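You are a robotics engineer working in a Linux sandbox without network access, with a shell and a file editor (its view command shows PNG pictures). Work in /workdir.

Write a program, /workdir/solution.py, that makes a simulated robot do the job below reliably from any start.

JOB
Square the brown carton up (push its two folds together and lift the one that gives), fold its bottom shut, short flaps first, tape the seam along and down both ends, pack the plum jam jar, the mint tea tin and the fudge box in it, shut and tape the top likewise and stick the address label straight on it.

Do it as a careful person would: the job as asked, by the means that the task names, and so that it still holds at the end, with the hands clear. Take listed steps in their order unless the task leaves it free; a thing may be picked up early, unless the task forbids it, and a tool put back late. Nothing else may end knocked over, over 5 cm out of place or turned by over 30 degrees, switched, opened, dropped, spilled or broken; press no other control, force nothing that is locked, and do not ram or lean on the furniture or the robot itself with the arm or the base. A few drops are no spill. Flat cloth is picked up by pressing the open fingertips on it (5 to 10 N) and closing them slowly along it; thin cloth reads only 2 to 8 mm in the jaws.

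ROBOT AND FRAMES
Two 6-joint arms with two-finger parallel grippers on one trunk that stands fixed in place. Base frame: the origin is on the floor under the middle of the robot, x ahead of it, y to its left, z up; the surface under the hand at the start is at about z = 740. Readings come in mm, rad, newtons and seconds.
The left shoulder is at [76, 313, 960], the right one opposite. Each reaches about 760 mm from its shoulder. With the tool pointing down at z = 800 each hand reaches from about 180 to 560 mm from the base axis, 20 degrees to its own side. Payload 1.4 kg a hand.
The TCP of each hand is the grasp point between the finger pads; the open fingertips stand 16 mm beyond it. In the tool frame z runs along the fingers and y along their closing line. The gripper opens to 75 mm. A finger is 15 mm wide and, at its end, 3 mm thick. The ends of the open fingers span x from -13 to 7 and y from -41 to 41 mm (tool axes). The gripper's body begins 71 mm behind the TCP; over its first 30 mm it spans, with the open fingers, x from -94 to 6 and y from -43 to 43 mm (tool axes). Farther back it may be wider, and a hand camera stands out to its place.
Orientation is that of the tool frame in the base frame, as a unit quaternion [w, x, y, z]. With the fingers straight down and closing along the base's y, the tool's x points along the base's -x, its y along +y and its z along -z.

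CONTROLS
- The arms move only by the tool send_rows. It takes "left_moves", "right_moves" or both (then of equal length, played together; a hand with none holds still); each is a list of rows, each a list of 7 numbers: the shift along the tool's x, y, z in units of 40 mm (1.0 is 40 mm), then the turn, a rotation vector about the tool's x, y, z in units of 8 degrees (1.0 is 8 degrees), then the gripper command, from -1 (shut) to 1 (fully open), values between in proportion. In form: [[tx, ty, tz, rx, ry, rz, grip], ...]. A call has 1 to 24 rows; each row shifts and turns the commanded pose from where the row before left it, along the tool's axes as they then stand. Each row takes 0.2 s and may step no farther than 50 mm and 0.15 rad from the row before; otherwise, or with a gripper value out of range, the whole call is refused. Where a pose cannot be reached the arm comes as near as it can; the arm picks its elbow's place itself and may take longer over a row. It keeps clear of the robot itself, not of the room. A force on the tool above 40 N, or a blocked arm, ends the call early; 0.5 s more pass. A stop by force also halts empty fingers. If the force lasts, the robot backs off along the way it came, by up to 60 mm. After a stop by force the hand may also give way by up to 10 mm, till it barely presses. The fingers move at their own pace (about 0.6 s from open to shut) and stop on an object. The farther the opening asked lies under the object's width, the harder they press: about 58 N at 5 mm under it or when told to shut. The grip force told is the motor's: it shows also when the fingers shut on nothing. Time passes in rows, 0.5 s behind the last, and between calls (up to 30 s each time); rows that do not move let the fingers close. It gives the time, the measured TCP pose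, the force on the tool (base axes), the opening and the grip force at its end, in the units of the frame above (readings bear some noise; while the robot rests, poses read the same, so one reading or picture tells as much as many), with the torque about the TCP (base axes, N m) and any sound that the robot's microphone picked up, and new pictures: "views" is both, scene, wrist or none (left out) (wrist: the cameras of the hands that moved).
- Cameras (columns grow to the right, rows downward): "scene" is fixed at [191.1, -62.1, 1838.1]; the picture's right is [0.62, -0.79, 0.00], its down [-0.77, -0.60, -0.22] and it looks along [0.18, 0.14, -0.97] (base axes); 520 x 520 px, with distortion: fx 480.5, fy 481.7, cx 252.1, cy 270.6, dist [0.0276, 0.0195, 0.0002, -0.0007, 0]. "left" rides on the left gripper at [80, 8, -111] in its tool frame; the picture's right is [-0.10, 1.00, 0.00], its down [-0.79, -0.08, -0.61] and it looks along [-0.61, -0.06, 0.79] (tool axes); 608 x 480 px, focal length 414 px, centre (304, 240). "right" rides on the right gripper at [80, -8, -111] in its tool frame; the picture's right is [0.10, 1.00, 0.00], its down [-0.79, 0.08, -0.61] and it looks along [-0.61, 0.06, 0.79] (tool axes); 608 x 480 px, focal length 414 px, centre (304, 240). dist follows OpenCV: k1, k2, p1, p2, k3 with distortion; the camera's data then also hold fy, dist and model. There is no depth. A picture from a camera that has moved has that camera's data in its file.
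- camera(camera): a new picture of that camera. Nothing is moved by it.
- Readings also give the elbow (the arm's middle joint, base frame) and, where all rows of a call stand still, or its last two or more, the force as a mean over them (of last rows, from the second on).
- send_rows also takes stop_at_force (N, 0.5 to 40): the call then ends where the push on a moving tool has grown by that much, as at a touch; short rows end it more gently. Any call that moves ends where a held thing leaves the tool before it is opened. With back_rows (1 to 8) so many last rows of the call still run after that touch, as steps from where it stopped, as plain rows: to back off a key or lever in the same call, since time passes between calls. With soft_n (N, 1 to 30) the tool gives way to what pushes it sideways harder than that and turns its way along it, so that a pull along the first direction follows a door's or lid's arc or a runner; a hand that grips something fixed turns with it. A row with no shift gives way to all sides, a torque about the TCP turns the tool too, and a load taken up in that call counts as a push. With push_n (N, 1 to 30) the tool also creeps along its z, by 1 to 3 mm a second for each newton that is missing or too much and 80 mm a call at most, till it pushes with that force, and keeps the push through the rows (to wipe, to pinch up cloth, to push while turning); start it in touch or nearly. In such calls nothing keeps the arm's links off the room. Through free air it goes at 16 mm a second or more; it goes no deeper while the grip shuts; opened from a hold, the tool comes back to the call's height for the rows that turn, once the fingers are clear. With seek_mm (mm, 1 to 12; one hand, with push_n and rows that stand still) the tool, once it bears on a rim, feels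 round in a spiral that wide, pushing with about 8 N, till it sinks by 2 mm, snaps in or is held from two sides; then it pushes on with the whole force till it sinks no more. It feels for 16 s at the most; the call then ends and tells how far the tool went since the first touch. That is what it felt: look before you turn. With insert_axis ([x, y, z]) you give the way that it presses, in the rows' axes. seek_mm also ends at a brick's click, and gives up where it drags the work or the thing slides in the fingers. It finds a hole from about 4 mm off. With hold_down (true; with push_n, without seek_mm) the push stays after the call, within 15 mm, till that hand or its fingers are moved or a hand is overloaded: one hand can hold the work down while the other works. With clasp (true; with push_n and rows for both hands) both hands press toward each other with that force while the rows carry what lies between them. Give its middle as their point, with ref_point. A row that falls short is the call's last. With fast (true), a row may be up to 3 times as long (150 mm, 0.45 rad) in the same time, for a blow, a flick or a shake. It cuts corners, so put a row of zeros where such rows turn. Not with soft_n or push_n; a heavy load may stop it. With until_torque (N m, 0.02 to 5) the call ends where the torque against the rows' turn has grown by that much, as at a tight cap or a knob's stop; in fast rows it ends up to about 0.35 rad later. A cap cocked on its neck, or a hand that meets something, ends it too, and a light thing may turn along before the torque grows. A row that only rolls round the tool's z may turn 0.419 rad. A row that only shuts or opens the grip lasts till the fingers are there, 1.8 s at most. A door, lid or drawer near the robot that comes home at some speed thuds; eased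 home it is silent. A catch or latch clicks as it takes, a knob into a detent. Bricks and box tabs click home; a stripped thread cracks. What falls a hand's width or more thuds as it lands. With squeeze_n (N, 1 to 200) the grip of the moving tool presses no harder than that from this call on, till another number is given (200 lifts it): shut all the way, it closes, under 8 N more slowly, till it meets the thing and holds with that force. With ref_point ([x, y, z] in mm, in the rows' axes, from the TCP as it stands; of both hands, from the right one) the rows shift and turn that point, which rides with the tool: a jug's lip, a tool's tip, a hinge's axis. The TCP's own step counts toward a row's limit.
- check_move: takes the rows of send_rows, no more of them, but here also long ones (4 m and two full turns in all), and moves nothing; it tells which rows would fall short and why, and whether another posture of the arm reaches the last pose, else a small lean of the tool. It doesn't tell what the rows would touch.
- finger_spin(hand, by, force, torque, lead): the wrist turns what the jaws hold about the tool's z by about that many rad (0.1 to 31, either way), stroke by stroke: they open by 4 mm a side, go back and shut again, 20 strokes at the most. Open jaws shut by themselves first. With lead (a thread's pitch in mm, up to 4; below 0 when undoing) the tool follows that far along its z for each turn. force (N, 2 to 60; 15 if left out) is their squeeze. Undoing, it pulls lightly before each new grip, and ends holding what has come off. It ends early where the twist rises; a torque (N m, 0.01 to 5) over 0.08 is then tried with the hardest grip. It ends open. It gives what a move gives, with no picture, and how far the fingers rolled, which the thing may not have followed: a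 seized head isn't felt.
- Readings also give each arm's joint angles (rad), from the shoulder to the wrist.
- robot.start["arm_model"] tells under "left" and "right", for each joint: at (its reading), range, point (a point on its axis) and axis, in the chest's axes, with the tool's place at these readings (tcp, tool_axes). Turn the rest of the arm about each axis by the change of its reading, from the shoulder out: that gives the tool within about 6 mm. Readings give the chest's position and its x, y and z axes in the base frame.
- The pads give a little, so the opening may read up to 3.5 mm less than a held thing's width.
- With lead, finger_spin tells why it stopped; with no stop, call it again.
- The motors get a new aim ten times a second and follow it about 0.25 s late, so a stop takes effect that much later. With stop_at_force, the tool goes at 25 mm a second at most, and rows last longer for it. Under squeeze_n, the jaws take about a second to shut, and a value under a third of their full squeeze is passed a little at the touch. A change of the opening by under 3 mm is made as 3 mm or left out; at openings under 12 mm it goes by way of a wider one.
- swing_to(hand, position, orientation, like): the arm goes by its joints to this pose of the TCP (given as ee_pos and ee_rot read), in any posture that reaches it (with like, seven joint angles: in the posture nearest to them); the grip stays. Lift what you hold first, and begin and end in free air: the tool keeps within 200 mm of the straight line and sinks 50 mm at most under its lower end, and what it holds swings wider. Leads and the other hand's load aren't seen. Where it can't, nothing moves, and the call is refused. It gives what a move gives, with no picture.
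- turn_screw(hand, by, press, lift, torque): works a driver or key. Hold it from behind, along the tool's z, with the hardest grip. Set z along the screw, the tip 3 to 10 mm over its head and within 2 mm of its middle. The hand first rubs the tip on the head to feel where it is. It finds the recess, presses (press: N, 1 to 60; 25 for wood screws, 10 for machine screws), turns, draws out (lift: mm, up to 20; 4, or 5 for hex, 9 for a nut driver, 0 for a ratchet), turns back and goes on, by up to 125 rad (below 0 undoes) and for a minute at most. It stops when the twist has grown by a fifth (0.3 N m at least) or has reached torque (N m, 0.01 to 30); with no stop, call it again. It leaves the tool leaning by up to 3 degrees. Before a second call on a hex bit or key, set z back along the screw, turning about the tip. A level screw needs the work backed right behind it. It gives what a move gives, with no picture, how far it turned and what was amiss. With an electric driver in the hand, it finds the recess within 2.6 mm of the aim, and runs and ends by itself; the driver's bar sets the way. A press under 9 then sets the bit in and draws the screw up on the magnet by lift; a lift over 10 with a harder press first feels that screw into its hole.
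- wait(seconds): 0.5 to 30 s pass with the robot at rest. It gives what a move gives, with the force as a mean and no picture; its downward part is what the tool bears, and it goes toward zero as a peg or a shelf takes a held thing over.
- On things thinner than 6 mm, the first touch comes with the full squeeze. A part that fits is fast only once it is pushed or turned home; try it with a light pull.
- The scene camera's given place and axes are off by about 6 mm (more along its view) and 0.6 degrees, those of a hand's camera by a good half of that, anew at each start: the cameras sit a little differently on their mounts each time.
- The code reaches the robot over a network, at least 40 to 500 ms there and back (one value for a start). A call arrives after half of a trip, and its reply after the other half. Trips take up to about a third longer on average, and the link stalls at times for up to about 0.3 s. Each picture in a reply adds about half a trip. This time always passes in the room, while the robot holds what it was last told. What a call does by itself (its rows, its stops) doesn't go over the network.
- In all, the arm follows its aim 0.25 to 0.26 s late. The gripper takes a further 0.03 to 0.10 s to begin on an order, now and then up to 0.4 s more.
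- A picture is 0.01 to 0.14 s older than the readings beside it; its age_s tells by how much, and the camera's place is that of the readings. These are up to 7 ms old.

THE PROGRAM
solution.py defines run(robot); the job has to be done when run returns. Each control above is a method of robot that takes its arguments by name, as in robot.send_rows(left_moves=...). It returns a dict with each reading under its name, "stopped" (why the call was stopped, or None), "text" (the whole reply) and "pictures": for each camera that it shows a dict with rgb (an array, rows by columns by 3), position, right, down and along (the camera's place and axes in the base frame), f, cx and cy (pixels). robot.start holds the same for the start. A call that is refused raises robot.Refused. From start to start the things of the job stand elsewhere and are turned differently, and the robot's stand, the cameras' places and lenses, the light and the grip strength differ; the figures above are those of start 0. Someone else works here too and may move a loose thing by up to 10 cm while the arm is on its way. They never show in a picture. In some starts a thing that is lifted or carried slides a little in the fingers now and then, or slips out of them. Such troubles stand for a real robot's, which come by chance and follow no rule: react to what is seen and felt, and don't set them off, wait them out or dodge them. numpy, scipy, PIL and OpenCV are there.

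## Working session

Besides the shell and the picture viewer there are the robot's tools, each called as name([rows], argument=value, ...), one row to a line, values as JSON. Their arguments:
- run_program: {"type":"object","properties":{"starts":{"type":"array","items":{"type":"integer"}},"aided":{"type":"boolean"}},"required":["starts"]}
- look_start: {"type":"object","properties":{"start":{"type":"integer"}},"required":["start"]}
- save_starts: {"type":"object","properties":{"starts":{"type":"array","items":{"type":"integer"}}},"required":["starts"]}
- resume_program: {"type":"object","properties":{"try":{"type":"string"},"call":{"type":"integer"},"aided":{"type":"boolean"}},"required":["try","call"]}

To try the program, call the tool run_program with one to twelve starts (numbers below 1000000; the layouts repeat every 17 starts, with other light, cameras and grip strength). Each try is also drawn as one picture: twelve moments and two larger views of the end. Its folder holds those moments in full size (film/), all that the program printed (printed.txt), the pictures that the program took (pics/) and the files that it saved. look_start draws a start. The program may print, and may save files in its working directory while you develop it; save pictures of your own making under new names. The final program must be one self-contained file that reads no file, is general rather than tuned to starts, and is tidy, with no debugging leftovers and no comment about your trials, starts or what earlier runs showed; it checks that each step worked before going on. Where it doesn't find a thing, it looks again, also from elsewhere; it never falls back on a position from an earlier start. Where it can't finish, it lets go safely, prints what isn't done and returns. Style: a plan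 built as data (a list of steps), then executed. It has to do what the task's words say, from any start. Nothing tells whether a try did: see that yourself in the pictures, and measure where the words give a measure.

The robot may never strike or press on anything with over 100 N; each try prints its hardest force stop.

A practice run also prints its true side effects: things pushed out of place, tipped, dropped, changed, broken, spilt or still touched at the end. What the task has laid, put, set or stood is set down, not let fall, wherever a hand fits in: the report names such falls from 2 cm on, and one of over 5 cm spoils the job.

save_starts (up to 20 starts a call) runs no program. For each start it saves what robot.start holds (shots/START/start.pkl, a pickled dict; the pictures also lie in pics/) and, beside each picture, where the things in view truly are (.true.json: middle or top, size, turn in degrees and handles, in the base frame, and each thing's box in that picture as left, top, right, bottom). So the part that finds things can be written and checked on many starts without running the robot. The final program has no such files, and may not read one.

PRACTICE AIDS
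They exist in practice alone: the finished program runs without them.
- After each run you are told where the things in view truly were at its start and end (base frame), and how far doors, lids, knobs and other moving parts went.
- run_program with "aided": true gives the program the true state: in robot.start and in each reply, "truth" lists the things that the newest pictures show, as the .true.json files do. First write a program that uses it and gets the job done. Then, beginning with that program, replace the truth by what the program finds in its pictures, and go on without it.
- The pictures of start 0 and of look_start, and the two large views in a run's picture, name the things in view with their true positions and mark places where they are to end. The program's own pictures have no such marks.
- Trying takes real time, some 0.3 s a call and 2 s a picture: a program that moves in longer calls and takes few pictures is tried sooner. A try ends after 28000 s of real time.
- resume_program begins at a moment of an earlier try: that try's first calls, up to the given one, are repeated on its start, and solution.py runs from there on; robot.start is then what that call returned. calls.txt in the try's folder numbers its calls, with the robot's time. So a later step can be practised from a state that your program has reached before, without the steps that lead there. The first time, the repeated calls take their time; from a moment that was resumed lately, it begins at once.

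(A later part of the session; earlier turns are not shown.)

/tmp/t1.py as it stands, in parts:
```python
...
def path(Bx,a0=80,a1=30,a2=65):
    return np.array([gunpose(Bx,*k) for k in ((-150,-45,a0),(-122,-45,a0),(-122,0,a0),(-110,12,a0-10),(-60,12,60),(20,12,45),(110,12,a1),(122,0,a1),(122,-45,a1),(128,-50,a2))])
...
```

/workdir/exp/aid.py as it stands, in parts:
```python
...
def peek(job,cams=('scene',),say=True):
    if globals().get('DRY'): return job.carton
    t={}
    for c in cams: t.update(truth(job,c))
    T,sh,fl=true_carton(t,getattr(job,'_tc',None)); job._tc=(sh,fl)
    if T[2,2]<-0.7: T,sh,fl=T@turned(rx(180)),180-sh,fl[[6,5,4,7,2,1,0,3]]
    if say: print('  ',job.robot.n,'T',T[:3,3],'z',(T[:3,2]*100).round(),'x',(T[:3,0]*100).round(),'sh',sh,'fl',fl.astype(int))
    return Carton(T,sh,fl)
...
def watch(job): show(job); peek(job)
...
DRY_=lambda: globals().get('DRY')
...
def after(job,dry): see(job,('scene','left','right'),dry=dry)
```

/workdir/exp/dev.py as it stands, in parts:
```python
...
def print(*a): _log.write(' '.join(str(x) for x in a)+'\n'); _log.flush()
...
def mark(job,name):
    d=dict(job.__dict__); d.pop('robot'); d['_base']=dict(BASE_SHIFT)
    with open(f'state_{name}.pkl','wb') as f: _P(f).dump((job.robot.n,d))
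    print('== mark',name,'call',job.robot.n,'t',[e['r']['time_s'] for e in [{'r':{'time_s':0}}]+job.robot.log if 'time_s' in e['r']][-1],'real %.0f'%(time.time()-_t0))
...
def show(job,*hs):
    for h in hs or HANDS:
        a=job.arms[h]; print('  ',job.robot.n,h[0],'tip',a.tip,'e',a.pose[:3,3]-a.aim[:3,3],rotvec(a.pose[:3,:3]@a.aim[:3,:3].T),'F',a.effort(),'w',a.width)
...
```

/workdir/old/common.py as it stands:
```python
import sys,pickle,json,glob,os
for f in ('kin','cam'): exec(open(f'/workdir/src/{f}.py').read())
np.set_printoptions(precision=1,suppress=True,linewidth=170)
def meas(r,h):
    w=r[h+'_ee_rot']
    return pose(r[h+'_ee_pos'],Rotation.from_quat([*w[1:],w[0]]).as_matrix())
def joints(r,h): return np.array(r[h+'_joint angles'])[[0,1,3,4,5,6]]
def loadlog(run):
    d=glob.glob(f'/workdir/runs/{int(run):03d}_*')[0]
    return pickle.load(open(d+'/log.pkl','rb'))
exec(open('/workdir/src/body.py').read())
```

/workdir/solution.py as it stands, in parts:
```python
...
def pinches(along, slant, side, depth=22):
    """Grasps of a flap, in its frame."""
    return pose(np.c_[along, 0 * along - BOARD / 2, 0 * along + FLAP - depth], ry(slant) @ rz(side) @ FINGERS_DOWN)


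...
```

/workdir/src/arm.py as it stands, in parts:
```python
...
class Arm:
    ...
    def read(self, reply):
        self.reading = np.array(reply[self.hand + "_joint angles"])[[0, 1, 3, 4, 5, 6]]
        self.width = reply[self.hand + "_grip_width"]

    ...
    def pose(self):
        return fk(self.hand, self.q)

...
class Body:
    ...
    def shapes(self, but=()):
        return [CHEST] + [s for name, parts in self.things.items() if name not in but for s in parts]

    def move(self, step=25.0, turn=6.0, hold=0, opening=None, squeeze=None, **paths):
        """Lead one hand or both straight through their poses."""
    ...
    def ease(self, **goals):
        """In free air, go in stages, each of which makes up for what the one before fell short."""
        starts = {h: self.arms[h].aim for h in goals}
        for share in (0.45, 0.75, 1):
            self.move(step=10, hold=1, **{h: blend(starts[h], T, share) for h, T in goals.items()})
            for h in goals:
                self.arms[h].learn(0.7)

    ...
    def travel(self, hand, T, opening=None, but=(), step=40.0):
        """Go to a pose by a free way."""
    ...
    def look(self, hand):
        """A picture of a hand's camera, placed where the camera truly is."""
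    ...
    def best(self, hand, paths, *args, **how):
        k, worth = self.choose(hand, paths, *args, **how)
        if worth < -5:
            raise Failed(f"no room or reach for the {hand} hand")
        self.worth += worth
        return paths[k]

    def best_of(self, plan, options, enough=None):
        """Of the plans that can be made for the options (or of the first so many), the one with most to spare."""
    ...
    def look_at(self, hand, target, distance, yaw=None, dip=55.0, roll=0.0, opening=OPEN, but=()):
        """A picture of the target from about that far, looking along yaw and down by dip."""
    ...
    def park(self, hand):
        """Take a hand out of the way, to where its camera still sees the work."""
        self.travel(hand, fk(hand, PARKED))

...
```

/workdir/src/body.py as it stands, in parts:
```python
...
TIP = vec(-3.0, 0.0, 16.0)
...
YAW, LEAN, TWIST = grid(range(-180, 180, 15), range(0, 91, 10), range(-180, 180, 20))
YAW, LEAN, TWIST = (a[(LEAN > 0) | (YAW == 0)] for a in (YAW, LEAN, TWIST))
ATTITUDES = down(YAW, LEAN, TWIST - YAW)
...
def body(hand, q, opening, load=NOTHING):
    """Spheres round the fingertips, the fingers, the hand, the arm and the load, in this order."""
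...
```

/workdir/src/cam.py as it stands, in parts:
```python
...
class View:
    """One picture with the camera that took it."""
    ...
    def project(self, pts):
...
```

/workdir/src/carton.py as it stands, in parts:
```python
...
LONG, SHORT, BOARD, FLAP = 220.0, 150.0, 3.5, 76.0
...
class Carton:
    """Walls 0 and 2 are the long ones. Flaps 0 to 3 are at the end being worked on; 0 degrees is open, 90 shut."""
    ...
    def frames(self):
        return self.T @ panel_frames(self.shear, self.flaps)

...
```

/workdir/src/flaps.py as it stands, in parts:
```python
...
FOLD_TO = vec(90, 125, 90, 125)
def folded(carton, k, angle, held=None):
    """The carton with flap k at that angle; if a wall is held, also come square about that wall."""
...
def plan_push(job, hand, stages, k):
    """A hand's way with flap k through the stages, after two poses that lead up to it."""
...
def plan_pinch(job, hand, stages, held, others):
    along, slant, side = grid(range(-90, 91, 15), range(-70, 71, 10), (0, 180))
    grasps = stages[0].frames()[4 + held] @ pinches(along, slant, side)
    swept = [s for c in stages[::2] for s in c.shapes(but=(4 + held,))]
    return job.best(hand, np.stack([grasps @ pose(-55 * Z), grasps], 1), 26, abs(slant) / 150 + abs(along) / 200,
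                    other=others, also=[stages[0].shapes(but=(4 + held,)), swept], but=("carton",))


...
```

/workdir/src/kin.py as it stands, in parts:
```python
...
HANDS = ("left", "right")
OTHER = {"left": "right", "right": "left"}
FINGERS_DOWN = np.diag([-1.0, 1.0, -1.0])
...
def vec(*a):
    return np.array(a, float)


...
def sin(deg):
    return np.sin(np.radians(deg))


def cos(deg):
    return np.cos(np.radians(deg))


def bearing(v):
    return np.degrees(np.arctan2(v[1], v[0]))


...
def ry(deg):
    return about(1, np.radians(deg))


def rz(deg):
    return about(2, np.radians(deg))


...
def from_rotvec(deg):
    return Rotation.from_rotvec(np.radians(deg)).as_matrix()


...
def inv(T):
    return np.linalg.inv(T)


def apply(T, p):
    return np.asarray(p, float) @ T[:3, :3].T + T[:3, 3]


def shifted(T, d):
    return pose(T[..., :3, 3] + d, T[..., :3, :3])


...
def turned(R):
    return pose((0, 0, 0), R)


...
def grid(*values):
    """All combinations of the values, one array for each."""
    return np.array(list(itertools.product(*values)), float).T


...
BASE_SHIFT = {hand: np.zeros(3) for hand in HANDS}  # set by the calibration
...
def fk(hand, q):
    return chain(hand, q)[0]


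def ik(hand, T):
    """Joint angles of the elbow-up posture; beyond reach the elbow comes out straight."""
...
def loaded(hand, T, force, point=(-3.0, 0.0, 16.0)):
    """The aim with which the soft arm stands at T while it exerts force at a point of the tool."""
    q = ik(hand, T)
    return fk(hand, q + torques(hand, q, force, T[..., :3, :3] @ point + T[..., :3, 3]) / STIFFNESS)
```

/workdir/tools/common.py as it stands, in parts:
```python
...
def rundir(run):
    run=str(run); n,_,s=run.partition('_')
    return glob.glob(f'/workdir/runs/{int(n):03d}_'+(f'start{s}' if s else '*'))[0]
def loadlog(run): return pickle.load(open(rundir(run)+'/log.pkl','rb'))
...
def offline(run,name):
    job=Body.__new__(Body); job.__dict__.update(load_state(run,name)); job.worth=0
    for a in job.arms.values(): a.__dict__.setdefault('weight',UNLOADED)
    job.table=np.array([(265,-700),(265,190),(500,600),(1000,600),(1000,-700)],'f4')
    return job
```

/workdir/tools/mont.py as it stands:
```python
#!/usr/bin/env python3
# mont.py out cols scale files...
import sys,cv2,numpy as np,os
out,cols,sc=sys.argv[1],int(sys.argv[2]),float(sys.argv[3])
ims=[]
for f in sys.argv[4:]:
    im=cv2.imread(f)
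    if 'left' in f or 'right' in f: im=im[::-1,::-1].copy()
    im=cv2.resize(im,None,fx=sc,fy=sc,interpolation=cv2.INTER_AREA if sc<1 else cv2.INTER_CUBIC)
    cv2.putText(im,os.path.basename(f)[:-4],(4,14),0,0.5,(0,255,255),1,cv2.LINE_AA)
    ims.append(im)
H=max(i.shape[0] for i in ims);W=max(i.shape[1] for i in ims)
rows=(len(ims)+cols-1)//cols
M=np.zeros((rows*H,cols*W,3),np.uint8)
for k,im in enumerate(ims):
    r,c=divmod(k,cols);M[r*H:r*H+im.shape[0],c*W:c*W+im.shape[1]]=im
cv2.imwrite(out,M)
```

View /workdir/runs/036_start10/film.png

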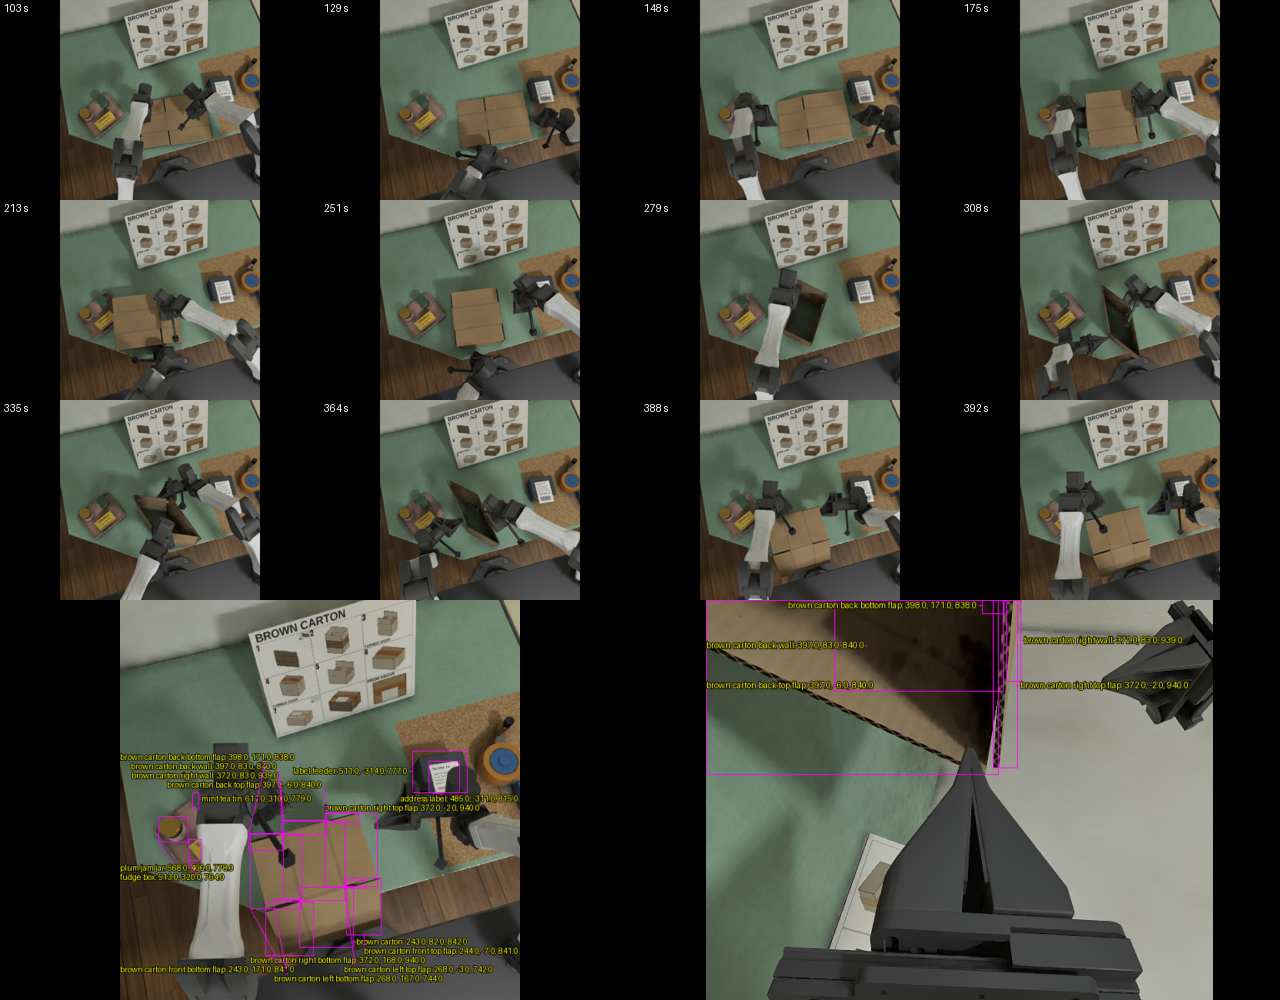

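View /workdir/pics/card.png

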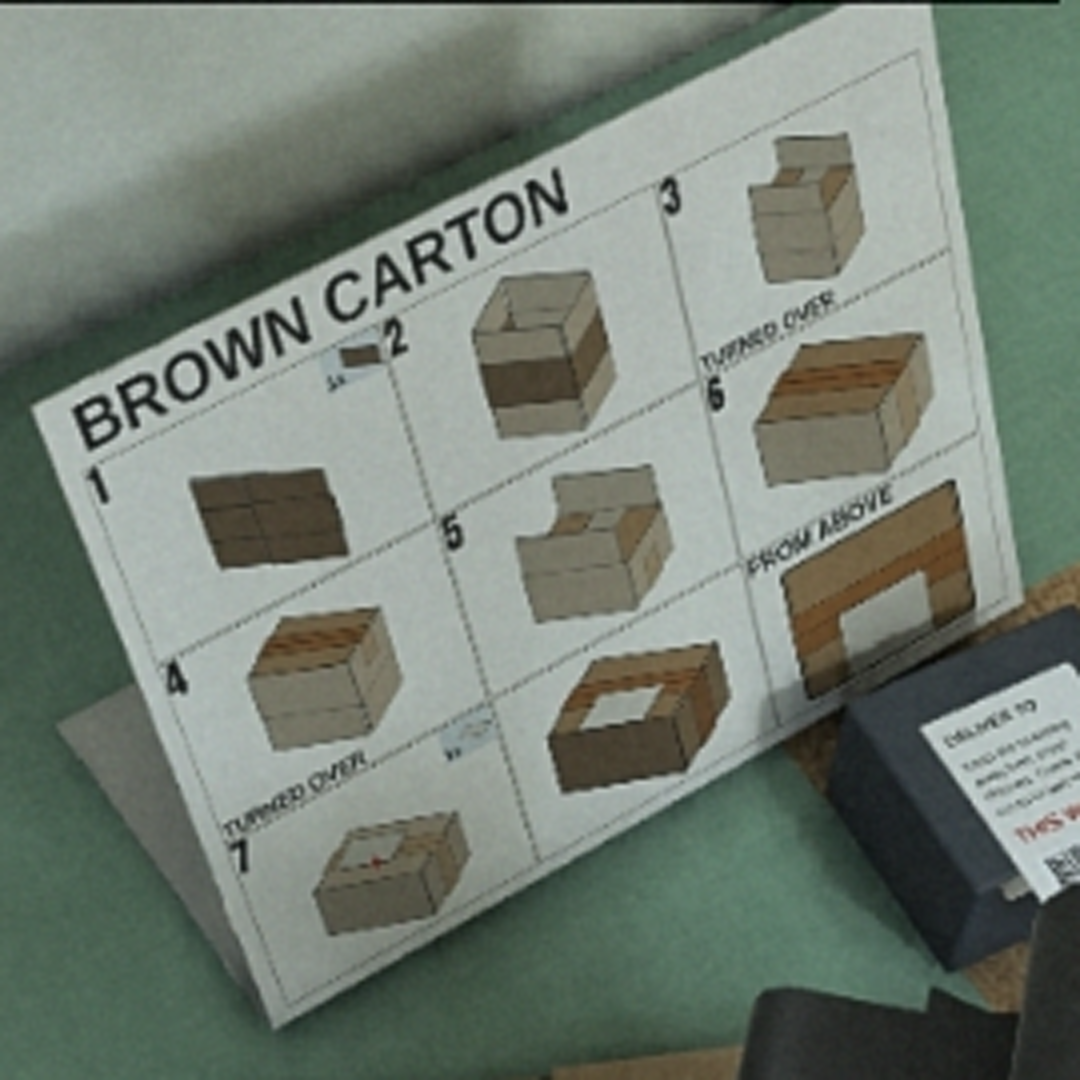

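```bash
cd /workdir && cat > /tmp/t.py <<'E'
exec(open('/workdir/tools/common.py').read())
job=offline(36,'up'); c=job.carton
print(c.T,c.shear,c.flaps)
for k in (3,1):
  for hand in HANDS:
    for held in (0,2):
        stages=[c]+[folded(c,k,a,held) for a in np.linspace(c.flaps[k],FOLD_TO[k],7)[1:]]
        job.worth=0
        try: path=plan_push(job,hand,stages,k)
        except Failed as e: print(k,hand,held,'push',e); continue
        w=job.worth
        others=body(hand,ik(hand,path[::2]),0).reshape(-1,4)
        print(k,hand,held,'push %.2f'%w,path[2,:3,2],path[-1,:3,2],'x',path[2,:3,0],end=' ')
        for o,n in ((others,'with'),(others+vec(0,0,5000,0),'alone')):
          job.worth=0
          try: S=plan_pinch(job,OTHER[hand],stages,held,o); print(n,'%.2f'%job.worth,S[1,:3,2],apply(inv(c.T),S[1,:3,3]),end=' ')
          except Failed as e: print(n,'fail',end=' ')
        print()
E
python3 /tmp/t.py
```

```text
[[  0.8   0.6  -0.  436.5]
 [ -0.6   0.8  -0.   33.2]
 [ -0.    0.    1.  866.4]
 [  0.    0.    0.    1. ]] 82.6 [ 0.2 -0.  -2.3  1.   0.5 -0.   0.   1.4]
3 left 0 push -0.34 [ 0.6  0.  -0.8] [ 0.6  0.  -0.8] x [-0.6 -0.6 -0.5] with fail alone -0.89 [ 0.5 -0.4 -0.8] [ 80.3 -75.9 104.5] 
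3 left 2 push -0.34 [ 0.6  0.  -0.8] [ 0.6  0.  -0.8] x [-0.6 -0.6 -0.5] with fail alone fail 
3 right 0 push -0.45 [ 0.8  0.  -0.6] [ 0.8  0.  -0.6] x [-0.3 -0.9 -0.4] with fail alone -0.20 [ 0.4 -0.3 -0.9] [ -9.7 -75.9 104.5] 
3 right 2 push -0.45 [ 0.8  0.  -0.6] [ 0.8  0.  -0.6] x [-0.3 -0.9 -0.4] with fail alone -0.20 [ 0.4 -0.3 -0.9] [  9.7  78.3 104.4] 
1 left 0 push no room or reach for the left hand
1 left 2 push no room or reach for the left hand
1 right 0 push -1.91 [ 0.5  0.1 -0.9] [ 0.5  0.1 -0.9] x [-0.8  0.4 -0.4] with fail alone -0.20 [ 0.4 -0.3 -0.9] [ -9.7 -75.9 104.5] 
1 right 2 push -1.91 [ 0.5  0.1 -0.9] [ 0.5  0.1 -0.9] x [-0.8  0.4 -0.4] with -0.41 [ 0.6 -0.5 -0.6] [ -5.3  78.3 104.4] alone -0.20 [ 0.4 -0.3 -0.9] [  9.7  78.3 104.4] 
```

```bash
cd /workdir && cp src/flaps.py old/flaps_pinch.py && cat > src/flaps.py <<'E'

# ---------------------------------------------------------------- folding the flaps

CREASE_TORQUE = vec(360, 250, 360, 250)  # N mm
SPRING_BACK = 21.0
FOLD_TO = vec(88, 125, 88, 125)
PUSH_RADIUS = 56.0
LEDGE = 11.0  # how far the fingers reach out over the edge that they press on
FINGER_ENDS = np.array([(x, y, 16) for x in (7, -13) for y in (3, -3)], float)
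FINGER_ROOTS = np.array([(x, y, -52) for x in (7, -96) for y in (24, -24)], float)
FINGER_EDGES = np.vstack([np.linspace(FINGER_ENDS[:2], FINGER_ENDS[2:], 9).reshape(-1, 3),
                          np.linspace(FINGER_ENDS, (FINGER_ENDS + FINGER_ROOTS) / 2, 14).reshape(-1, 3)])


def folded(carton, k, angle):
    """The carton with flap k at that angle; a short flap wedges it square as it goes in."""
    flaps = carton.flaps.copy()
    flaps[k] = angle
    return Carton(carton.T, 90 + (carton.shear - 90) * (1 - k % 2 * np.clip((angle - 10) / 70, 0, 1)), flaps)


def pinches(along, slant, side, depth=22):
    """Grasps of a flap, in its frame."""
    return pose(np.c_[along, 0 * along - BOARD / 2, 0 * along + FLAP - depth], ry(slant) @ rz(side) @ FINGERS_DOWN)


def underside(R, inward):
    """The fingers' lowest corner, and the height and slope of their underside where it is to meet a flap's edge."""
    corners = np.vstack([FINGER_ENDS, FINGER_ROOTS])
    lowest = (corners @ R[:, 2, :, None])[..., 0].argmin(1)
    points = (corners - corners[lowest][:, None]) @ np.swapaxes(R, 1, 2)
    slopes = np.arange(0, 81, 2.5)
    rise = np.tan(np.radians(slopes))
    support = (points[:, None, :, 2] - rise[:, None] * (points @ inward)[:, None]).min(-1)
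    return corners[lowest], (support + rise * LEDGE).max(1), slopes[(support + rise * (LEDGE + 4)).argmax(1)]


def plan_fold(job, hand, carton, k):
    """A hand's way with a flap: it bears down on the flap's edge, so that the table holds the carton, then on its face."""
    angles = np.r_[[carton.flaps[k]] * 2, carton.flaps[k] + (FOLD_TO[k] - carton.flaps[k]) * np.linspace(0, 1, 10) ** 1.4]
    stages = [folded(carton, k, a) for a in angles]
    faces = np.array([c.frames()[4 + k] for c in stages])
    toe, height, slope = underside(ATTITUDES, carton.frames()[k, :3, 1])
    slope = np.minimum(slope, 90 - angles[0])
    usable = np.flatnonzero((toe[:, 2] > 0) & (slope <= 50) & (LEAN <= 70))
    tilt, along, n = grid((-20, 0, 20), (-30, 0, 30), usable)
    n = n.astype(int)
    R = np.stack([from_rotvec(np.outer(tilt * np.clip(a / 90, 0, 1), faces[0, :3, 0])) @ ATTITUDES[n] for a in angles], 1)
    on_edge = FLAP - LEDGE * sin(angles) - height[n, None] * cos(angles)
    radius = on_edge + (PUSH_RADIUS - on_edge) * (np.clip((angles - 55) / 45, 0, 1) if angles[0] < 40 else 1)
    edges = (FINGER_EDGES - toe[n, None])[:, None] @ (np.swapaxes(R, -1, -2) @ faces[:, :3, :3])
    stand_off = np.where(edges[..., 2] < FLAP + 0.5 - radius[..., None], edges[..., 1], 0).max(-1)
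    spots = np.stack(np.broadcast_arrays(along[:, None], -BOARD - stand_off, radius), -1)
    paths = faces @ pose(spots) @ turned(np.swapaxes(faces[:, :3, :3], 1, 2) @ R) @ pose(-toe[n, None])
    paths[:, :2] = shifted(paths[:, :2], np.outer((45, 8), Z))
    cost = np.maximum(slope[n] - 25, 0) / 30 + abs(tilt) / 100 + abs(along) / 100 + stand_off[:, angles > 80].max(1) / 12
    path = job.best(hand, paths, 0, cost, want=12, also=[c.shapes(but=(4 + k,)) for c in stages], but=("arm", "carton"))
    return hand, path, angles


def fold_flap(job, k):
    """Press a flap shut, and a short one beyond."""
    hand, path, angles = job.best_of(lambda hand: plan_fold(job, hand, job.carton, k), zip(HANDS))
    job.park(OTHER[hand])
    job.travel(hand, path[0], 0)
    job.ease(**{hand: path[1]})
    inward = job.carton.frames()[k, :3, 1]
    torque = CREASE_TORQUE[k] * np.clip((angles - angles[0] + 4) / SPRING_BACK, 0, 1)
    slant = np.interp(angles, (60, 125), (10, -20))
    sizes = torque / (np.interp(angles, (55, 100), (FLAP, PUSH_RADIUS)) * sin(np.maximum(angles + slant, 10)))
    pressing = [loaded(hand, T, f * (sin(s) * inward - cos(s) * Z)) for T, f, s in zip(path, sizes, slant)]
    for part in (pressing[2:6],pressing[6:9],pressing[9:]):
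        job.move(step=6, hold=1, **{hand: part})
        job.watch()
    back = path[2:][angles[2:] > angles[-1] - 50][::-1]
    job.move(step=14, **{hand: [*back, shifted(back[-1], 50 * Z)]})
E
cat > /tmp/t.py <<'E'
exec(open('/workdir/tools/common.py').read())
job=offline(36,'up'); c=job.carton
for k in (3,1,0,2):
  for hand in HANDS:
        job.worth=0; t=time.time()
        try: _,P,A=plan_fold(job,hand,c,k)
        except Failed as e: print(k,hand,e); continue
        W=c.frames()[k]
        print(k,hand,'%.2f %.1fs'%(job.worth,time.time()-t),'z',(P[2,:3,2]@W[:3,:3]*100).round(),(P[-1,:3,2]@W[:3,:3]*100).round(),'x',(P[2,:3,0]@W[:3,:3]*100).round(),underside(P[2:3,:3,:3],W[:3,1]),apply(inv(W),apply(P[2],TIP)))
  c=folded(c,k,(55,84)[k%2])
E
python3 /tmp/t.py
```

```text
3 left -0.00 0.8s z [ -7.  33. -94.] [ -7.  33. -94.] x [  3. -94. -34.] (array([[ 7., -3., 16.]]), array([3.9]), array([20.])) [ -3.3  -4.7 122.7]
3 right -0.30 0.4s z [-49. -11. -87.] [-49. -11. -87.] x [ 36. -93.  -9.] (array([[ 7., -3., 16.]]), array([1.]), array([5.])) [-36.   -7.9 124.5]
1 left -0.69 0.7s z [  6. -76. -64.] [  6. -50. -87.] x [-23.  62. -75.] (array([[ 7.,  3., 16.]]), array([7.7]), array([35.])) [ -0.6 -21.  123.2]
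1 right -0.95 0.7s z [ 26. -72. -64.] [ 26. -46. -85.] x [-14.  63. -76.] (array([[ 7., -3., 16.]]), array([7.5]), array([37.5])) [  4.2 -19.1 123.3]
0 left 0.00 0.5s z [ 63.  44. -64.] [ 63.  44. -64.] x [-47.  87.  13.] (array([[-13.,  -3.,  16.]]), array([1.5]), array([10.])) [ -2.9  -6.9 128.6]
0 right 0.00 0.6s z [-37.  53. -77.] [-37.  53. -77.] x [-62. -75. -22.] (array([[ 7., -3., 16.]]), array([3.1]), array([17.5])) [  4.1  -5.8 127.4]
2 left 0.00 0.5s z [-69.  33. -64.] [-69.  33. -64.] x [32. 94. 13.] (array([[-13.,   3.,  16.]]), array([1.4]), array([10.])) [  1.2 -10.9 128.3]
2 right -0.45 0.7s z [  7. -76. -64.] [  7. -50. -86.] x [-39.  57. -72.] (array([[ 7.,  3., 16.]]), array([7.]), array([32.5])) [  1.2 -24.4 127.3]
```

```bash
cd /workdir && cat > exp/t2.py <<'E'
RESUME=('36','up')
def main(job):
    for k in (3,1,0,2):
        print('flap',k)
        fold_flap(job,k); after(job,folded(job.carton,k,(55,84)[k%2])); mark(job,f'flap{k}')
        if not DRY_() and job.carton.flaps[k]<40: break
E
tools/b exp/t2.py 10
```

```text
resume 036_start10 call 139
```

resume_program(try="036_start10", call=139, aided=true)

```text
start 10: the program ran to its end; ended at 302 s after 15 calls; force stops 0; side effects: none; picture: runs/037_start10/film.png
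truly, at the start (base frame, mm): brown carton middle [449.0, 54.0, 742.0], turned -93.0 degrees; plum jam jar middle [568.0, 406.0, 778.0], turned -66.0 degrees; brown carton inside top [404.0, 57.0, 818.0], turned -93.0 degrees; mint tea tin middle [611.0, 310.0, 779.0], turned -66.0 degrees; fudge box middle [513.0, 320.0, 764.0], turned -64.0 degrees; address label middle [485.0, -311.0, 815.0], turned -96.0 degrees; brown carton back bottom flap middle [352.0, -91.0, 751.0], turned to 0.0 degrees (shut 90.0, open 0.0); brown carton back wall middle [441.0, -95.0, 751.0], turned to 178.0 degrees (shut 90.0, open 0.0); brown carton front bottom flap middle [360.0, 59.0, 742.0], turned to 0.0 degrees (shut 90.0, open 0.0); brown carton left bottom flap middle [366.0, 94.0, 748.0], turned to 0.0 degrees (shut 90.0, open 0.0); brown carton left wall middle [451.0, 89.0, 748.0], turned to 2.0 degrees (shut 90.0, open 0.0); brown carton back top flap middle [530.0, -100.0, 751.0], turned to 0.0 degrees (shut 90.0, open 0.0); brown carton front top flap middle [538.0, 50.0, 742.0], turned to 0.0 degrees (shut 90.0, open 0.0); brown carton left top flap middle [536.0, 85.0, 748.0], turned to 0.0 degrees (shut 90.0, open 0.0); label feeder middle [511.0, -314.0, 777.0], turned -96.0 degrees
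truly, at the end (base frame, mm): brown carton middle [497.0, -104.0, 866.0], turned -30.0 degrees; plum jam jar middle [568.0, 406.0, 778.0], turned -66.0 degrees; brown carton inside top [535.0, -38.0, 911.0], turned -30.0 degrees; mint tea tin middle [611.0, 310.0, 779.0], turned -66.0 degrees; fudge box middle [513.0, 320.0, 764.0], turned -64.0 degrees; address label middle [485.0, -311.0, 815.0], turned -96.0 degrees; brown carton left bottom flap middle [444.0, 14.0, 951.0], turned to 1.0 degrees (shut 90.0, open 0.0); brown carton left wall middle [444.0, 14.0, 866.0], turned to 84.7 degrees (shut 90.0, open 0.0); brown carton back bottom flap middle [585.0, 23.0, 955.0], turned to -2.3 degrees (shut 90.0, open 0.0); brown carton front bottom flap middle [497.0, -104.0, 955.0], turned to 0.2 degrees (shut 90.0, open 0.0); brown carton left top flap middle [444.0, 14.0, 782.0], turned to 1.3 degrees (shut 90.0, open 0.0); brown carton back wall middle [585.0, 22.0, 866.0], turned to 95.3 degrees (shut 90.0, open 0.0); brown carton back top flap middle [584.0, 21.0, 778.0], turned to 0.8 degrees (shut 90.0, open 0.0); brown carton front top flap middle [497.0, -104.0, 778.0], turned to 0.7 degrees (shut 90.0, open 0.0); brown carton right bottom flap middle [638.0, -97.0, 951.0], turned to 0.0 degrees (shut 90.0, open 0.0); brown carton right wall middle [638.0, -97.0, 866.0], turned to 84.7 degrees (shut 90.0, open 0.0)
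truly, parts that move: brown carton back bottom flap turns from 90 (shut) to 0 (open) degrees: 0 at the start, -15.8 to 0.8 on the way, -2.3 at the end; brown carton back wall turns from 90 (shut) to 0 (open) degrees: 178 at the start, 87.5 to 178 on the way, 95.3 at the end; brown carton front bottom flap turns from 90 (shut) to 0 (open) degrees: 0 at the start, 0 to 0.2 on the way, 0.2 at the end; brown carton left bottom flap turns from 90 (shut) to 0 (open) degrees: 0 at the start, 0 to 4.3 on the way, 1 at the end; brown carton left wall turns from 90 (shut) to 0 (open) degrees: 2 at the start, 2 to 92.5 on the way, 84.7 at the end; brown carton back top flap turns from 90 (shut) to 0 (open) degrees: 0 at the start, 0 to 0.8 on the way, 0.8 at the end; brown carton front top flap turns from 90 (shut) to 0 (open) degrees: 0 at the start, 0 to 2 on the way, 0.7 at the end; brown carton left top flap turns from 90 (shut) to 0 (open) degrees: 0 at the start, 0 to 1.4 on the way, 1.3 at the end
```

```bash
cd /workdir && cat runs/037*/out.txt runs/037*/trace.txt; ls runs/037*/pics
```

```text
flap 3
   145 l tip [366.5  80.2 972.5] e [-1.   1.1  5.6] [-0.6  0.1 -0.2] F [ 0.9 -0.3 -2.4] w 0.0
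   145 r tip [ 322.  -306.2 1035.8] e [ 0.  -0.7 -0.4] [-0.1 -0.3  0.1] F [ 0.1  0.3 -0.5] w 0.0
   146 T [461.1  11.8 866.4] z [  0.   0. 100.] x [ 86. -51.   0.] sh 84.9 fl [ 0  0 -2  4  1  0  0  1]
   147 l tip [397.7  64.4 933.7] e [2.1 2.3 5.8] [-0.4 -0.4 -0.1] F [ 0.4 -0.4 -1.9] w 0.0
   147 r tip [ 322.  -306.2 1035.8] e [ 0.  -0.7 -0.4] [-0.1 -0.3  0.1] F [ 0.1  0.3 -0.5] w 0.0
   148 T [506.5 -18.4 866.4] z [  0.  -0. 100.] x [ 88. -47.  -0.] sh 85.8 fl [ 0  0 -2  3  1  0  0  1]
   149 l tip [383.4  79.4 878.9] e [ 8.3 -0.1  8.3] [-1.1 -2.3 -0.1] F [-0.8 -0.1 -2.4] w 0.0
   149 r tip [ 322.  -306.2 1035.8] e [ 0.  -0.7 -0.4] [-0.1 -0.3  0.1] F [ 0.1  0.3 -0.5] w 0.0
   150 T [540.7 -41.2 866.3] z [  0.  -0. 100.] x [ 87. -50.  -0.] sh 84.7 fl [ 0  0 -2  1  0  0  0  1]
   154 T [540.7 -41.2 866.3] z [  0.  -0. 100.] x [ 87. -50.  -0.] sh 84.7 fl [ 0  0 -2  1  0  0  0  1]
== mark flap3 call 154 t 301.5 real 61
140 travel:619 t284 r [ 317.7 -310. 1030.5] F[-0.2 0. -0. ] w0
141 travel:619 t286 l [ 339.9 104.4 1021.3] F[-1.6 0.8 5. ] w0
142 fold_flap:1365 t287 l [ 340.6 104.1 1019.2] F[ 0.2 -0. -1.5] w0
143 fold_flap:1365 t288 l [ 340.2 106.1 1006.1] F[ 0.2 -0.2 -0.7] w0
144 fold_flap:1365 t289 l [338.5 105.6 994.5] F[-0.1 0.1 0.2] w0
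145 fold_flap:1372 t292 l [360.5 85.3 971.1] F[ 0.8 -0.3 -2.4] w0
147 fold_flap:1372 t295 l [391.6 69.5 932.2] F[ 0.3 -0.4 -1.9] w0
149 fold_flap:1372 t299 l [377.3 84.6 877.7] F[-0.9 -0.1 -2.3] w0
151 fold_flap:1375 t302 l [400.2 66.7 970.9] F[-0.3 -0.4 0.2] w0
177_right.json
177_right.png
184_scene.json
184_scene.png
186_scene.json
186_scene.png
188_scene.json
188_scene.png
190_scene.json
190_scene.png
191_left.json
191_left.png
192_right.json
192_right.png
```

```bash
cd /workdir && cat > exp/t3.py <<'E'
RESUME=('36','up')
def main(job):
    k=3
    hand, path, angles = plan_fold(job, 'left', job.carton, k)
    job.park('right')
    job.travel(hand, path[0], 0)
    job.ease(**{hand: path[1]})
    W=job.carton.frames()[k]; tip=apply(path[2],TIP)
    v=job.look_at('right',tip,200,yaw=bearing(W[:3,0])+180*(W[1,0]<0),dip=15); print(v.T[:3,3],v.T[:3,2])
    job.look('left')
    for dz,dy in ((0,0),(-4,0),(-8,0),(-12,5),(-16,12)):
        job.move(step=2,hold=2,left=shifted(path[2],dz*Z+dy*W[:3,1])); show(job,'left'); print(apply(inv(W),job.arms['left'].tip)); peek(job,('right',))
E
tools/b exp/t3.py 10
```

```text
resume 036_start10 call 139
```

resume_program(try="036_start10", call=139, aided=true)

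```text
start 10: the program ran to its end; ended at 301 s after 18 calls; force stops 0; side effects: pk carton left bottom is still touched; picture: runs/038_start10/film.png
truly, at the start (base frame, mm): brown carton middle [449.0, 54.0, 742.0], turned -93.0 degrees; plum jam jar middle [568.0, 406.0, 778.0], turned -66.0 degrees; brown carton inside top [404.0, 57.0, 818.0], turned -93.0 degrees; mint tea tin middle [611.0, 310.0, 779.0], turned -66.0 degrees; fudge box middle [513.0, 320.0, 764.0], turned -64.0 degrees; address label middle [485.0, -311.0, 815.0], turned -96.0 degrees; brown carton back bottom flap middle [352.0, -91.0, 751.0], turned to 0.0 degrees (shut 90.0, open 0.0); brown carton back wall middle [441.0, -95.0, 751.0], turned to 178.0 degrees (shut 90.0, open 0.0); brown carton front bottom flap middle [360.0, 59.0, 742.0], turned to 0.0 degrees (shut 90.0, open 0.0); brown carton left bottom flap middle [366.0, 94.0, 748.0], turned to 0.0 degrees (shut 90.0, open 0.0); brown carton left wall middle [451.0, 89.0, 748.0], turned to 2.0 degrees (shut 90.0, open 0.0); brown carton back top flap middle [530.0, -100.0, 751.0], turned to 0.0 degrees (shut 90.0, open 0.0); brown carton front top flap middle [538.0, 50.0, 742.0], turned to 0.0 degrees (shut 90.0, open 0.0); brown carton left top flap middle [536.0, 85.0, 748.0], turned to 0.0 degrees (shut 90.0, open 0.0); label feeder middle [511.0, -314.0, 777.0], turned -96.0 degrees
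truly, at the end (base frame, mm): brown carton middle [386.0, -23.0, 866.0], turned -35.0 degrees; plum jam jar middle [568.0, 406.0, 778.0], turned -66.0 degrees; mint tea tin middle [611.0, 310.0, 779.0], turned -66.0 degrees; fudge box middle [513.0, 320.0, 764.0], turned -64.0 degrees; address label middle [485.0, -311.0, 815.0], turned -96.0 degrees; brown carton left bottom flap middle [351.0, 93.0, 951.0], turned to 11.2 degrees (shut 90.0, open 0.0); brown carton front bottom flap middle [386.0, -23.0, 955.0], turned to 0.2 degrees (shut 90.0, open 0.0); brown carton left wall middle [345.0, 98.0, 866.0], turned to 82.6 degrees (shut 90.0, open 0.0); brown carton back bottom flap middle [489.0, 92.0, 955.0], turned to -2.3 degrees (shut 90.0, open 0.0); brown carton back wall middle [488.0, 91.0, 866.0], turned to 97.4 degrees (shut 90.0, open 0.0); brown carton right bottom flap middle [529.0, -30.0, 951.0], turned to -0.0 degrees (shut 90.0, open 0.0); brown carton front top flap middle [386.0, -22.0, 778.0], turned to 1.1 degrees (shut 90.0, open 0.0); brown carton right wall middle [529.0, -30.0, 866.0], turned to 82.6 degrees (shut 90.0, open 0.0); brown carton back top flap middle [488.0, 91.0, 778.0], turned to 0.8 degrees (shut 90.0, open 0.0); brown carton right top flap middle [529.0, -30.0, 782.0], turned to -0.0 degrees (shut 90.0, open 0.0); gift tray middle [554.0, 339.0, 746.0], turned -66.0 degrees
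truly, parts that move: brown carton back bottom flap turns from 90 (shut) to 0 (open) degrees: 0 at the start, -2.3 to 0 on the way, -2.3 at the end; brown carton back wall turns from 90 (shut) to 0 (open) degrees: 178 at the start, 97.4 to 178 on the way, 97.4 at the end; brown carton front bottom flap turns from 90 (shut) to 0 (open) degrees: 0 at the start, 0 to 0.2 on the way, 0.2 at the end; brown carton left bottom flap turns from 90 (shut) to 0 (open) degrees: 0 at the start, 0 to 11.2 on the way, 11.2 at the end; brown carton left wall turns from 90 (shut) to 0 (open) degrees: 2 at the start, 2 to 82.6 on the way, 82.6 at the end; brown carton back top flap turns from 90 (shut) to 0 (open) degrees: 0 at the start, 0 to 0.8 on the way, 0.8 at the end; brown carton front top flap turns from 90 (shut) to 0 (open) degrees: 0 at the start, 0 to 2 on the way, 1.1 at the end; brown carton left top flap turns from 90 (shut) to 0 (open) degrees: 0 at the start, 0 to 1.4 on the way, 1.4 at the end
```

```bash
cd /workdir && cat runs/038*/out.txt; ls runs/038*/pics/*.png; python3 tools/mont.py /tmp/m.png 3 0.8 $(ls runs/038*/pics/*.png | tail -7)
```

```text
[ 192.8  -83.3 1001. ] [0.6 0.8 0.2]
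   148 l tip [345.1 101.4 989.7] e [ 0.1 -0.2  0.6] [ 0.  -0.1  0.1] F [ 0.1 -0.1 -0.3] w 0.0
[ -3.3  -4.4 123.3]
   149 T [436.4  33.3 866.3] z [  0.  -0. 100.] x [ 82. -57.  -0.] sh 82.6 fl [ 0  0 -2  1  1  0  0  1]
   150 l tip [346.6 100.3 990. ] e [ 1.5 -1.1  4.8] [-0.4 -0.7  0.1] F [ 0.5 -0.3 -2. ] w 0.0
[ -3.5  -2.6 123.6]
   151 T [436.5  33.3 866.3] z [  0.  -0. 100.] x [ 82. -57.  -0.] sh 82.6 fl [ 0  0 -2  2  1  0  0  1]
   152 l tip [348.2  99.1 989.9] e [ 3.  -2.2  8.5] [-0.9 -1.4  0.1] F [ 0.6 -0.3 -3.4] w 0.0
[ -3.7  -0.6 123.5]
   153 T [436.5  33.6 866.3] z [  0.  -0. 100.] x [ 82. -57.  -0.] sh 82.6 fl [ 0  0 -2  3  1  0  0  1]
   154 l tip [351.4  95.9 989.1] e [ 2.4 -2.  11.7] [-1.1 -1.7  0. ] F [ 1.1 -0.5 -4.8] w 0.0
[ -3.4   3.9 122.7]
   155 T [436.5  34.1 866.3] z [  0.  -0. 100.] x [ 82. -57.  -0.] sh 82.6 fl [ 0  0 -2  6  1  0  0  1]
   156 l tip [356.   92.6 988.3] e [ 1.8 -0.6 14.9] [-1.2 -1.9  0. ] F [ 1.5 -0.8 -6.1] w 0.0
[ -4.1   9.6 122. ]
   157 T [436.9  34.2 866.3] z [  0.  -0. 100.] x [ 82. -57.  -0.] sh 82.6 fl [ 0  0 -2 11  1  0  0  1]
runs/038_start10/pics/178_right.png
runs/038_start10/pics/185_right.png
runs/038_start10/pics/186_left.png
runs/038_start10/pics/188_right.png
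runs/038_start10/pics/190_right.png
runs/038_start10/pics/193_right.png
runs/038_start10/pics/195_right.png
runs/038_start10/pics/197_right.png
```

View /tmp/m.png

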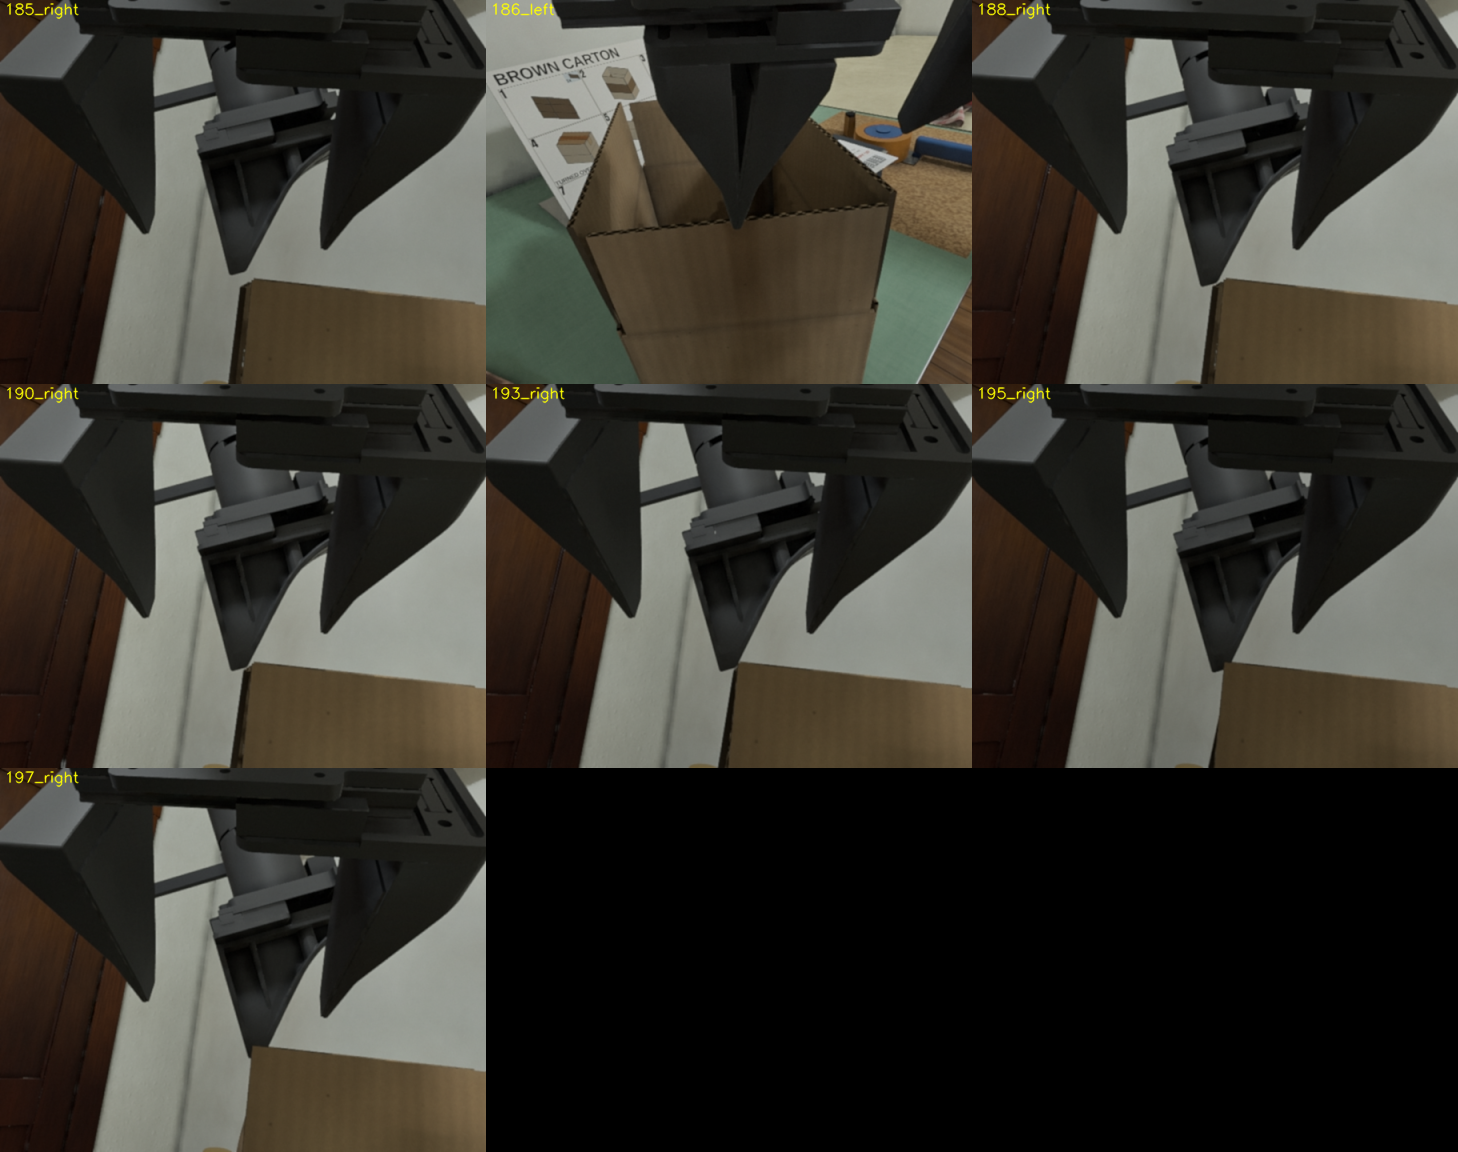

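```bash
cd /workdir && cat src/cam.py && cat > /tmp/t.py <<'E'
exec(open('/workdir/tools/common.py').read())
job=offline(36,'up'); L=loadlog(38)
r=[e for e in L if e['n']==146][0]['r']; print([(e['n'],e['name']) for e in L][:9])
r=[e for e in L if e['n']==145][0]['r']
for a in job.arms.values(): a.read(r)
j=json.load(open(rundir(38)+'/pics/185_right.json')); img=cv2.imread(rundir(38)+'/pics/185_right.png')
j['rgb']=img; v=View(j); a=job.arms['right']
v.T=a.pose@inv(shifted(fk('right',a.reading),-BASE_SHIFT['right']))@v.T@a.mount
T=job.arms['left'].pose
xs,zs=np.meshgrid(np.arange(-110,30,1/6),np.arange(-80,30,1/6))
P=apply(T,np.stack([xs,0*xs,zs],-1).reshape(-1,3)); uv=v.project(P)
uv=uv[0] if isinstance(uv,tuple) else uv
o=cv2.remap(img,uv[:,0].reshape(xs.shape).astype('f4'),uv[:,1].reshape(xs.shape).astype('f4'),cv2.INTER_CUBIC)
o=np.clip(o*1.5,0,255).astype('u1')
for x in range(-110,30,10): cv2.line(o,((x+110)*6,0),((x+110)*6,999),(0,0,255) if x==0 else (0,160,0),1); cv2.putText(o,str(x),((x+110)*6,12),0,.4,(0,255,255))
for z in range(-80,30,10): cv2.line(o,(0,(z+80)*6),(999,(z+80)*6),(0,0,255) if z==0 else (0,160,0),1); cv2.putText(o,str(z),(0,(z+80)*6),0,.4,(0,255,255))
cv2.imwrite('/tmp/m.png',o); print(v.T[:3,2]@T[:3,:3])
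E
python3 /tmp/t.py
```

```text
# ---------------------------------------------------------------- cameras


JAW_OUTLINE = ((8, 18, 3), (-12, 18, 3), (8, -52, 24), (-96, -52, 24))


class View:
    """One picture with the camera that took it."""

    def __init__(self, pic):
        self.rgb = np.asarray(pic["rgb"])
        self.K = np.array([[pic["f"], 0, pic["cx"]], [0, pic.get("fy", pic["f"]), pic["cy"]], [0, 0, 1.0]])
        self.dist = np.array(pic.get("dist", np.zeros(5)), float)
        u, _, vt = np.linalg.svd(np.column_stack([pic["right"], pic["down"], pic["along"]]))
        self.T = pose(pic["position"], u @ vt)
        self.hand, self.covers = None, []

    def free_mask(self, pad=4.0):
        """255 where the hand's own gripper does not show."""
        mask = np.full(self.rgb.shape[:2], 255, np.uint8)
        if not self.hand:
            return mask
        for s in (1, -1):
            corners = [(x, s * (self.opening / 2 + y), z) for x, z, thick in JAW_OUTLINE for y in (-pad, thick + pad)]
            c = apply(inv(self.held), corners) + vec(0, -pad, 0)
            px = c[:, :2] / c[:, 2:] * self.K[0, 0] + self.K[:2, 2]
            cv2.fillConvexPoly(mask, cv2.convexHull(px.astype(np.int32)), 0)
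        mask[-105:] = 0
        return mask

    def project(self, pts):
        c = apply(inv(self.T), pts)
        z = np.maximum(c[..., 2], 1.0)
        x, y = c[..., 0] / z, c[..., 1] / z
        k1, k2, p1, p2, k3 = self.dist
        r2 = np.minimum(x * x + y * y, 1.5)
        g = 1 + r2 * (k1 + r2 * (k2 + r2 * k3))
        xd = x * g + 2 * p1 * x * y + p2 * (r2 + 2 * x * x)
        yd = y * g + p1 * (r2 + 2 * y * y) + 2 * p2 * x * y
        return np.stack([self.K[0, 0] * xd + self.K[0, 2] - 0.5, self.K[1, 1] * yd + self.K[1, 2] - 0.5], -1)

    def rays(self, px):
        px = np.asarray(px, float)
        n = cv2.undistortPoints((px + 0.5).reshape(-1, 1, 2), self.K, self.dist).reshape(px.shape)
        return np.concatenate([n, np.ones(px.shape[:-1] + (1,))], -1) @ self.T[:3, :3].T

    def on_level(self, px, z):
        d = self.rays(px)
        return self.T[:3, 3] + d * ((z - self.T[2, 3]) / d[..., 2])[..., None]

    def sample(self, pts, img=None, border=0):
        px = self.project(pts).astype(np.float32)
        return cv2.remap(self.rgb if img is None else img, px[..., 0], px[..., 1], cv2.INTER_LINEAR,
                         borderValue=border)
[(140, 'send_rows'), (141, 'send_rows'), (142, 'send_rows'), (143, 'send_rows'), (144, 'send_rows'), (145, 'send_rows'), (146, 'camera'), (147, 'camera'), (148, 'send_rows')]
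[-0.   1.  -0.2]
```

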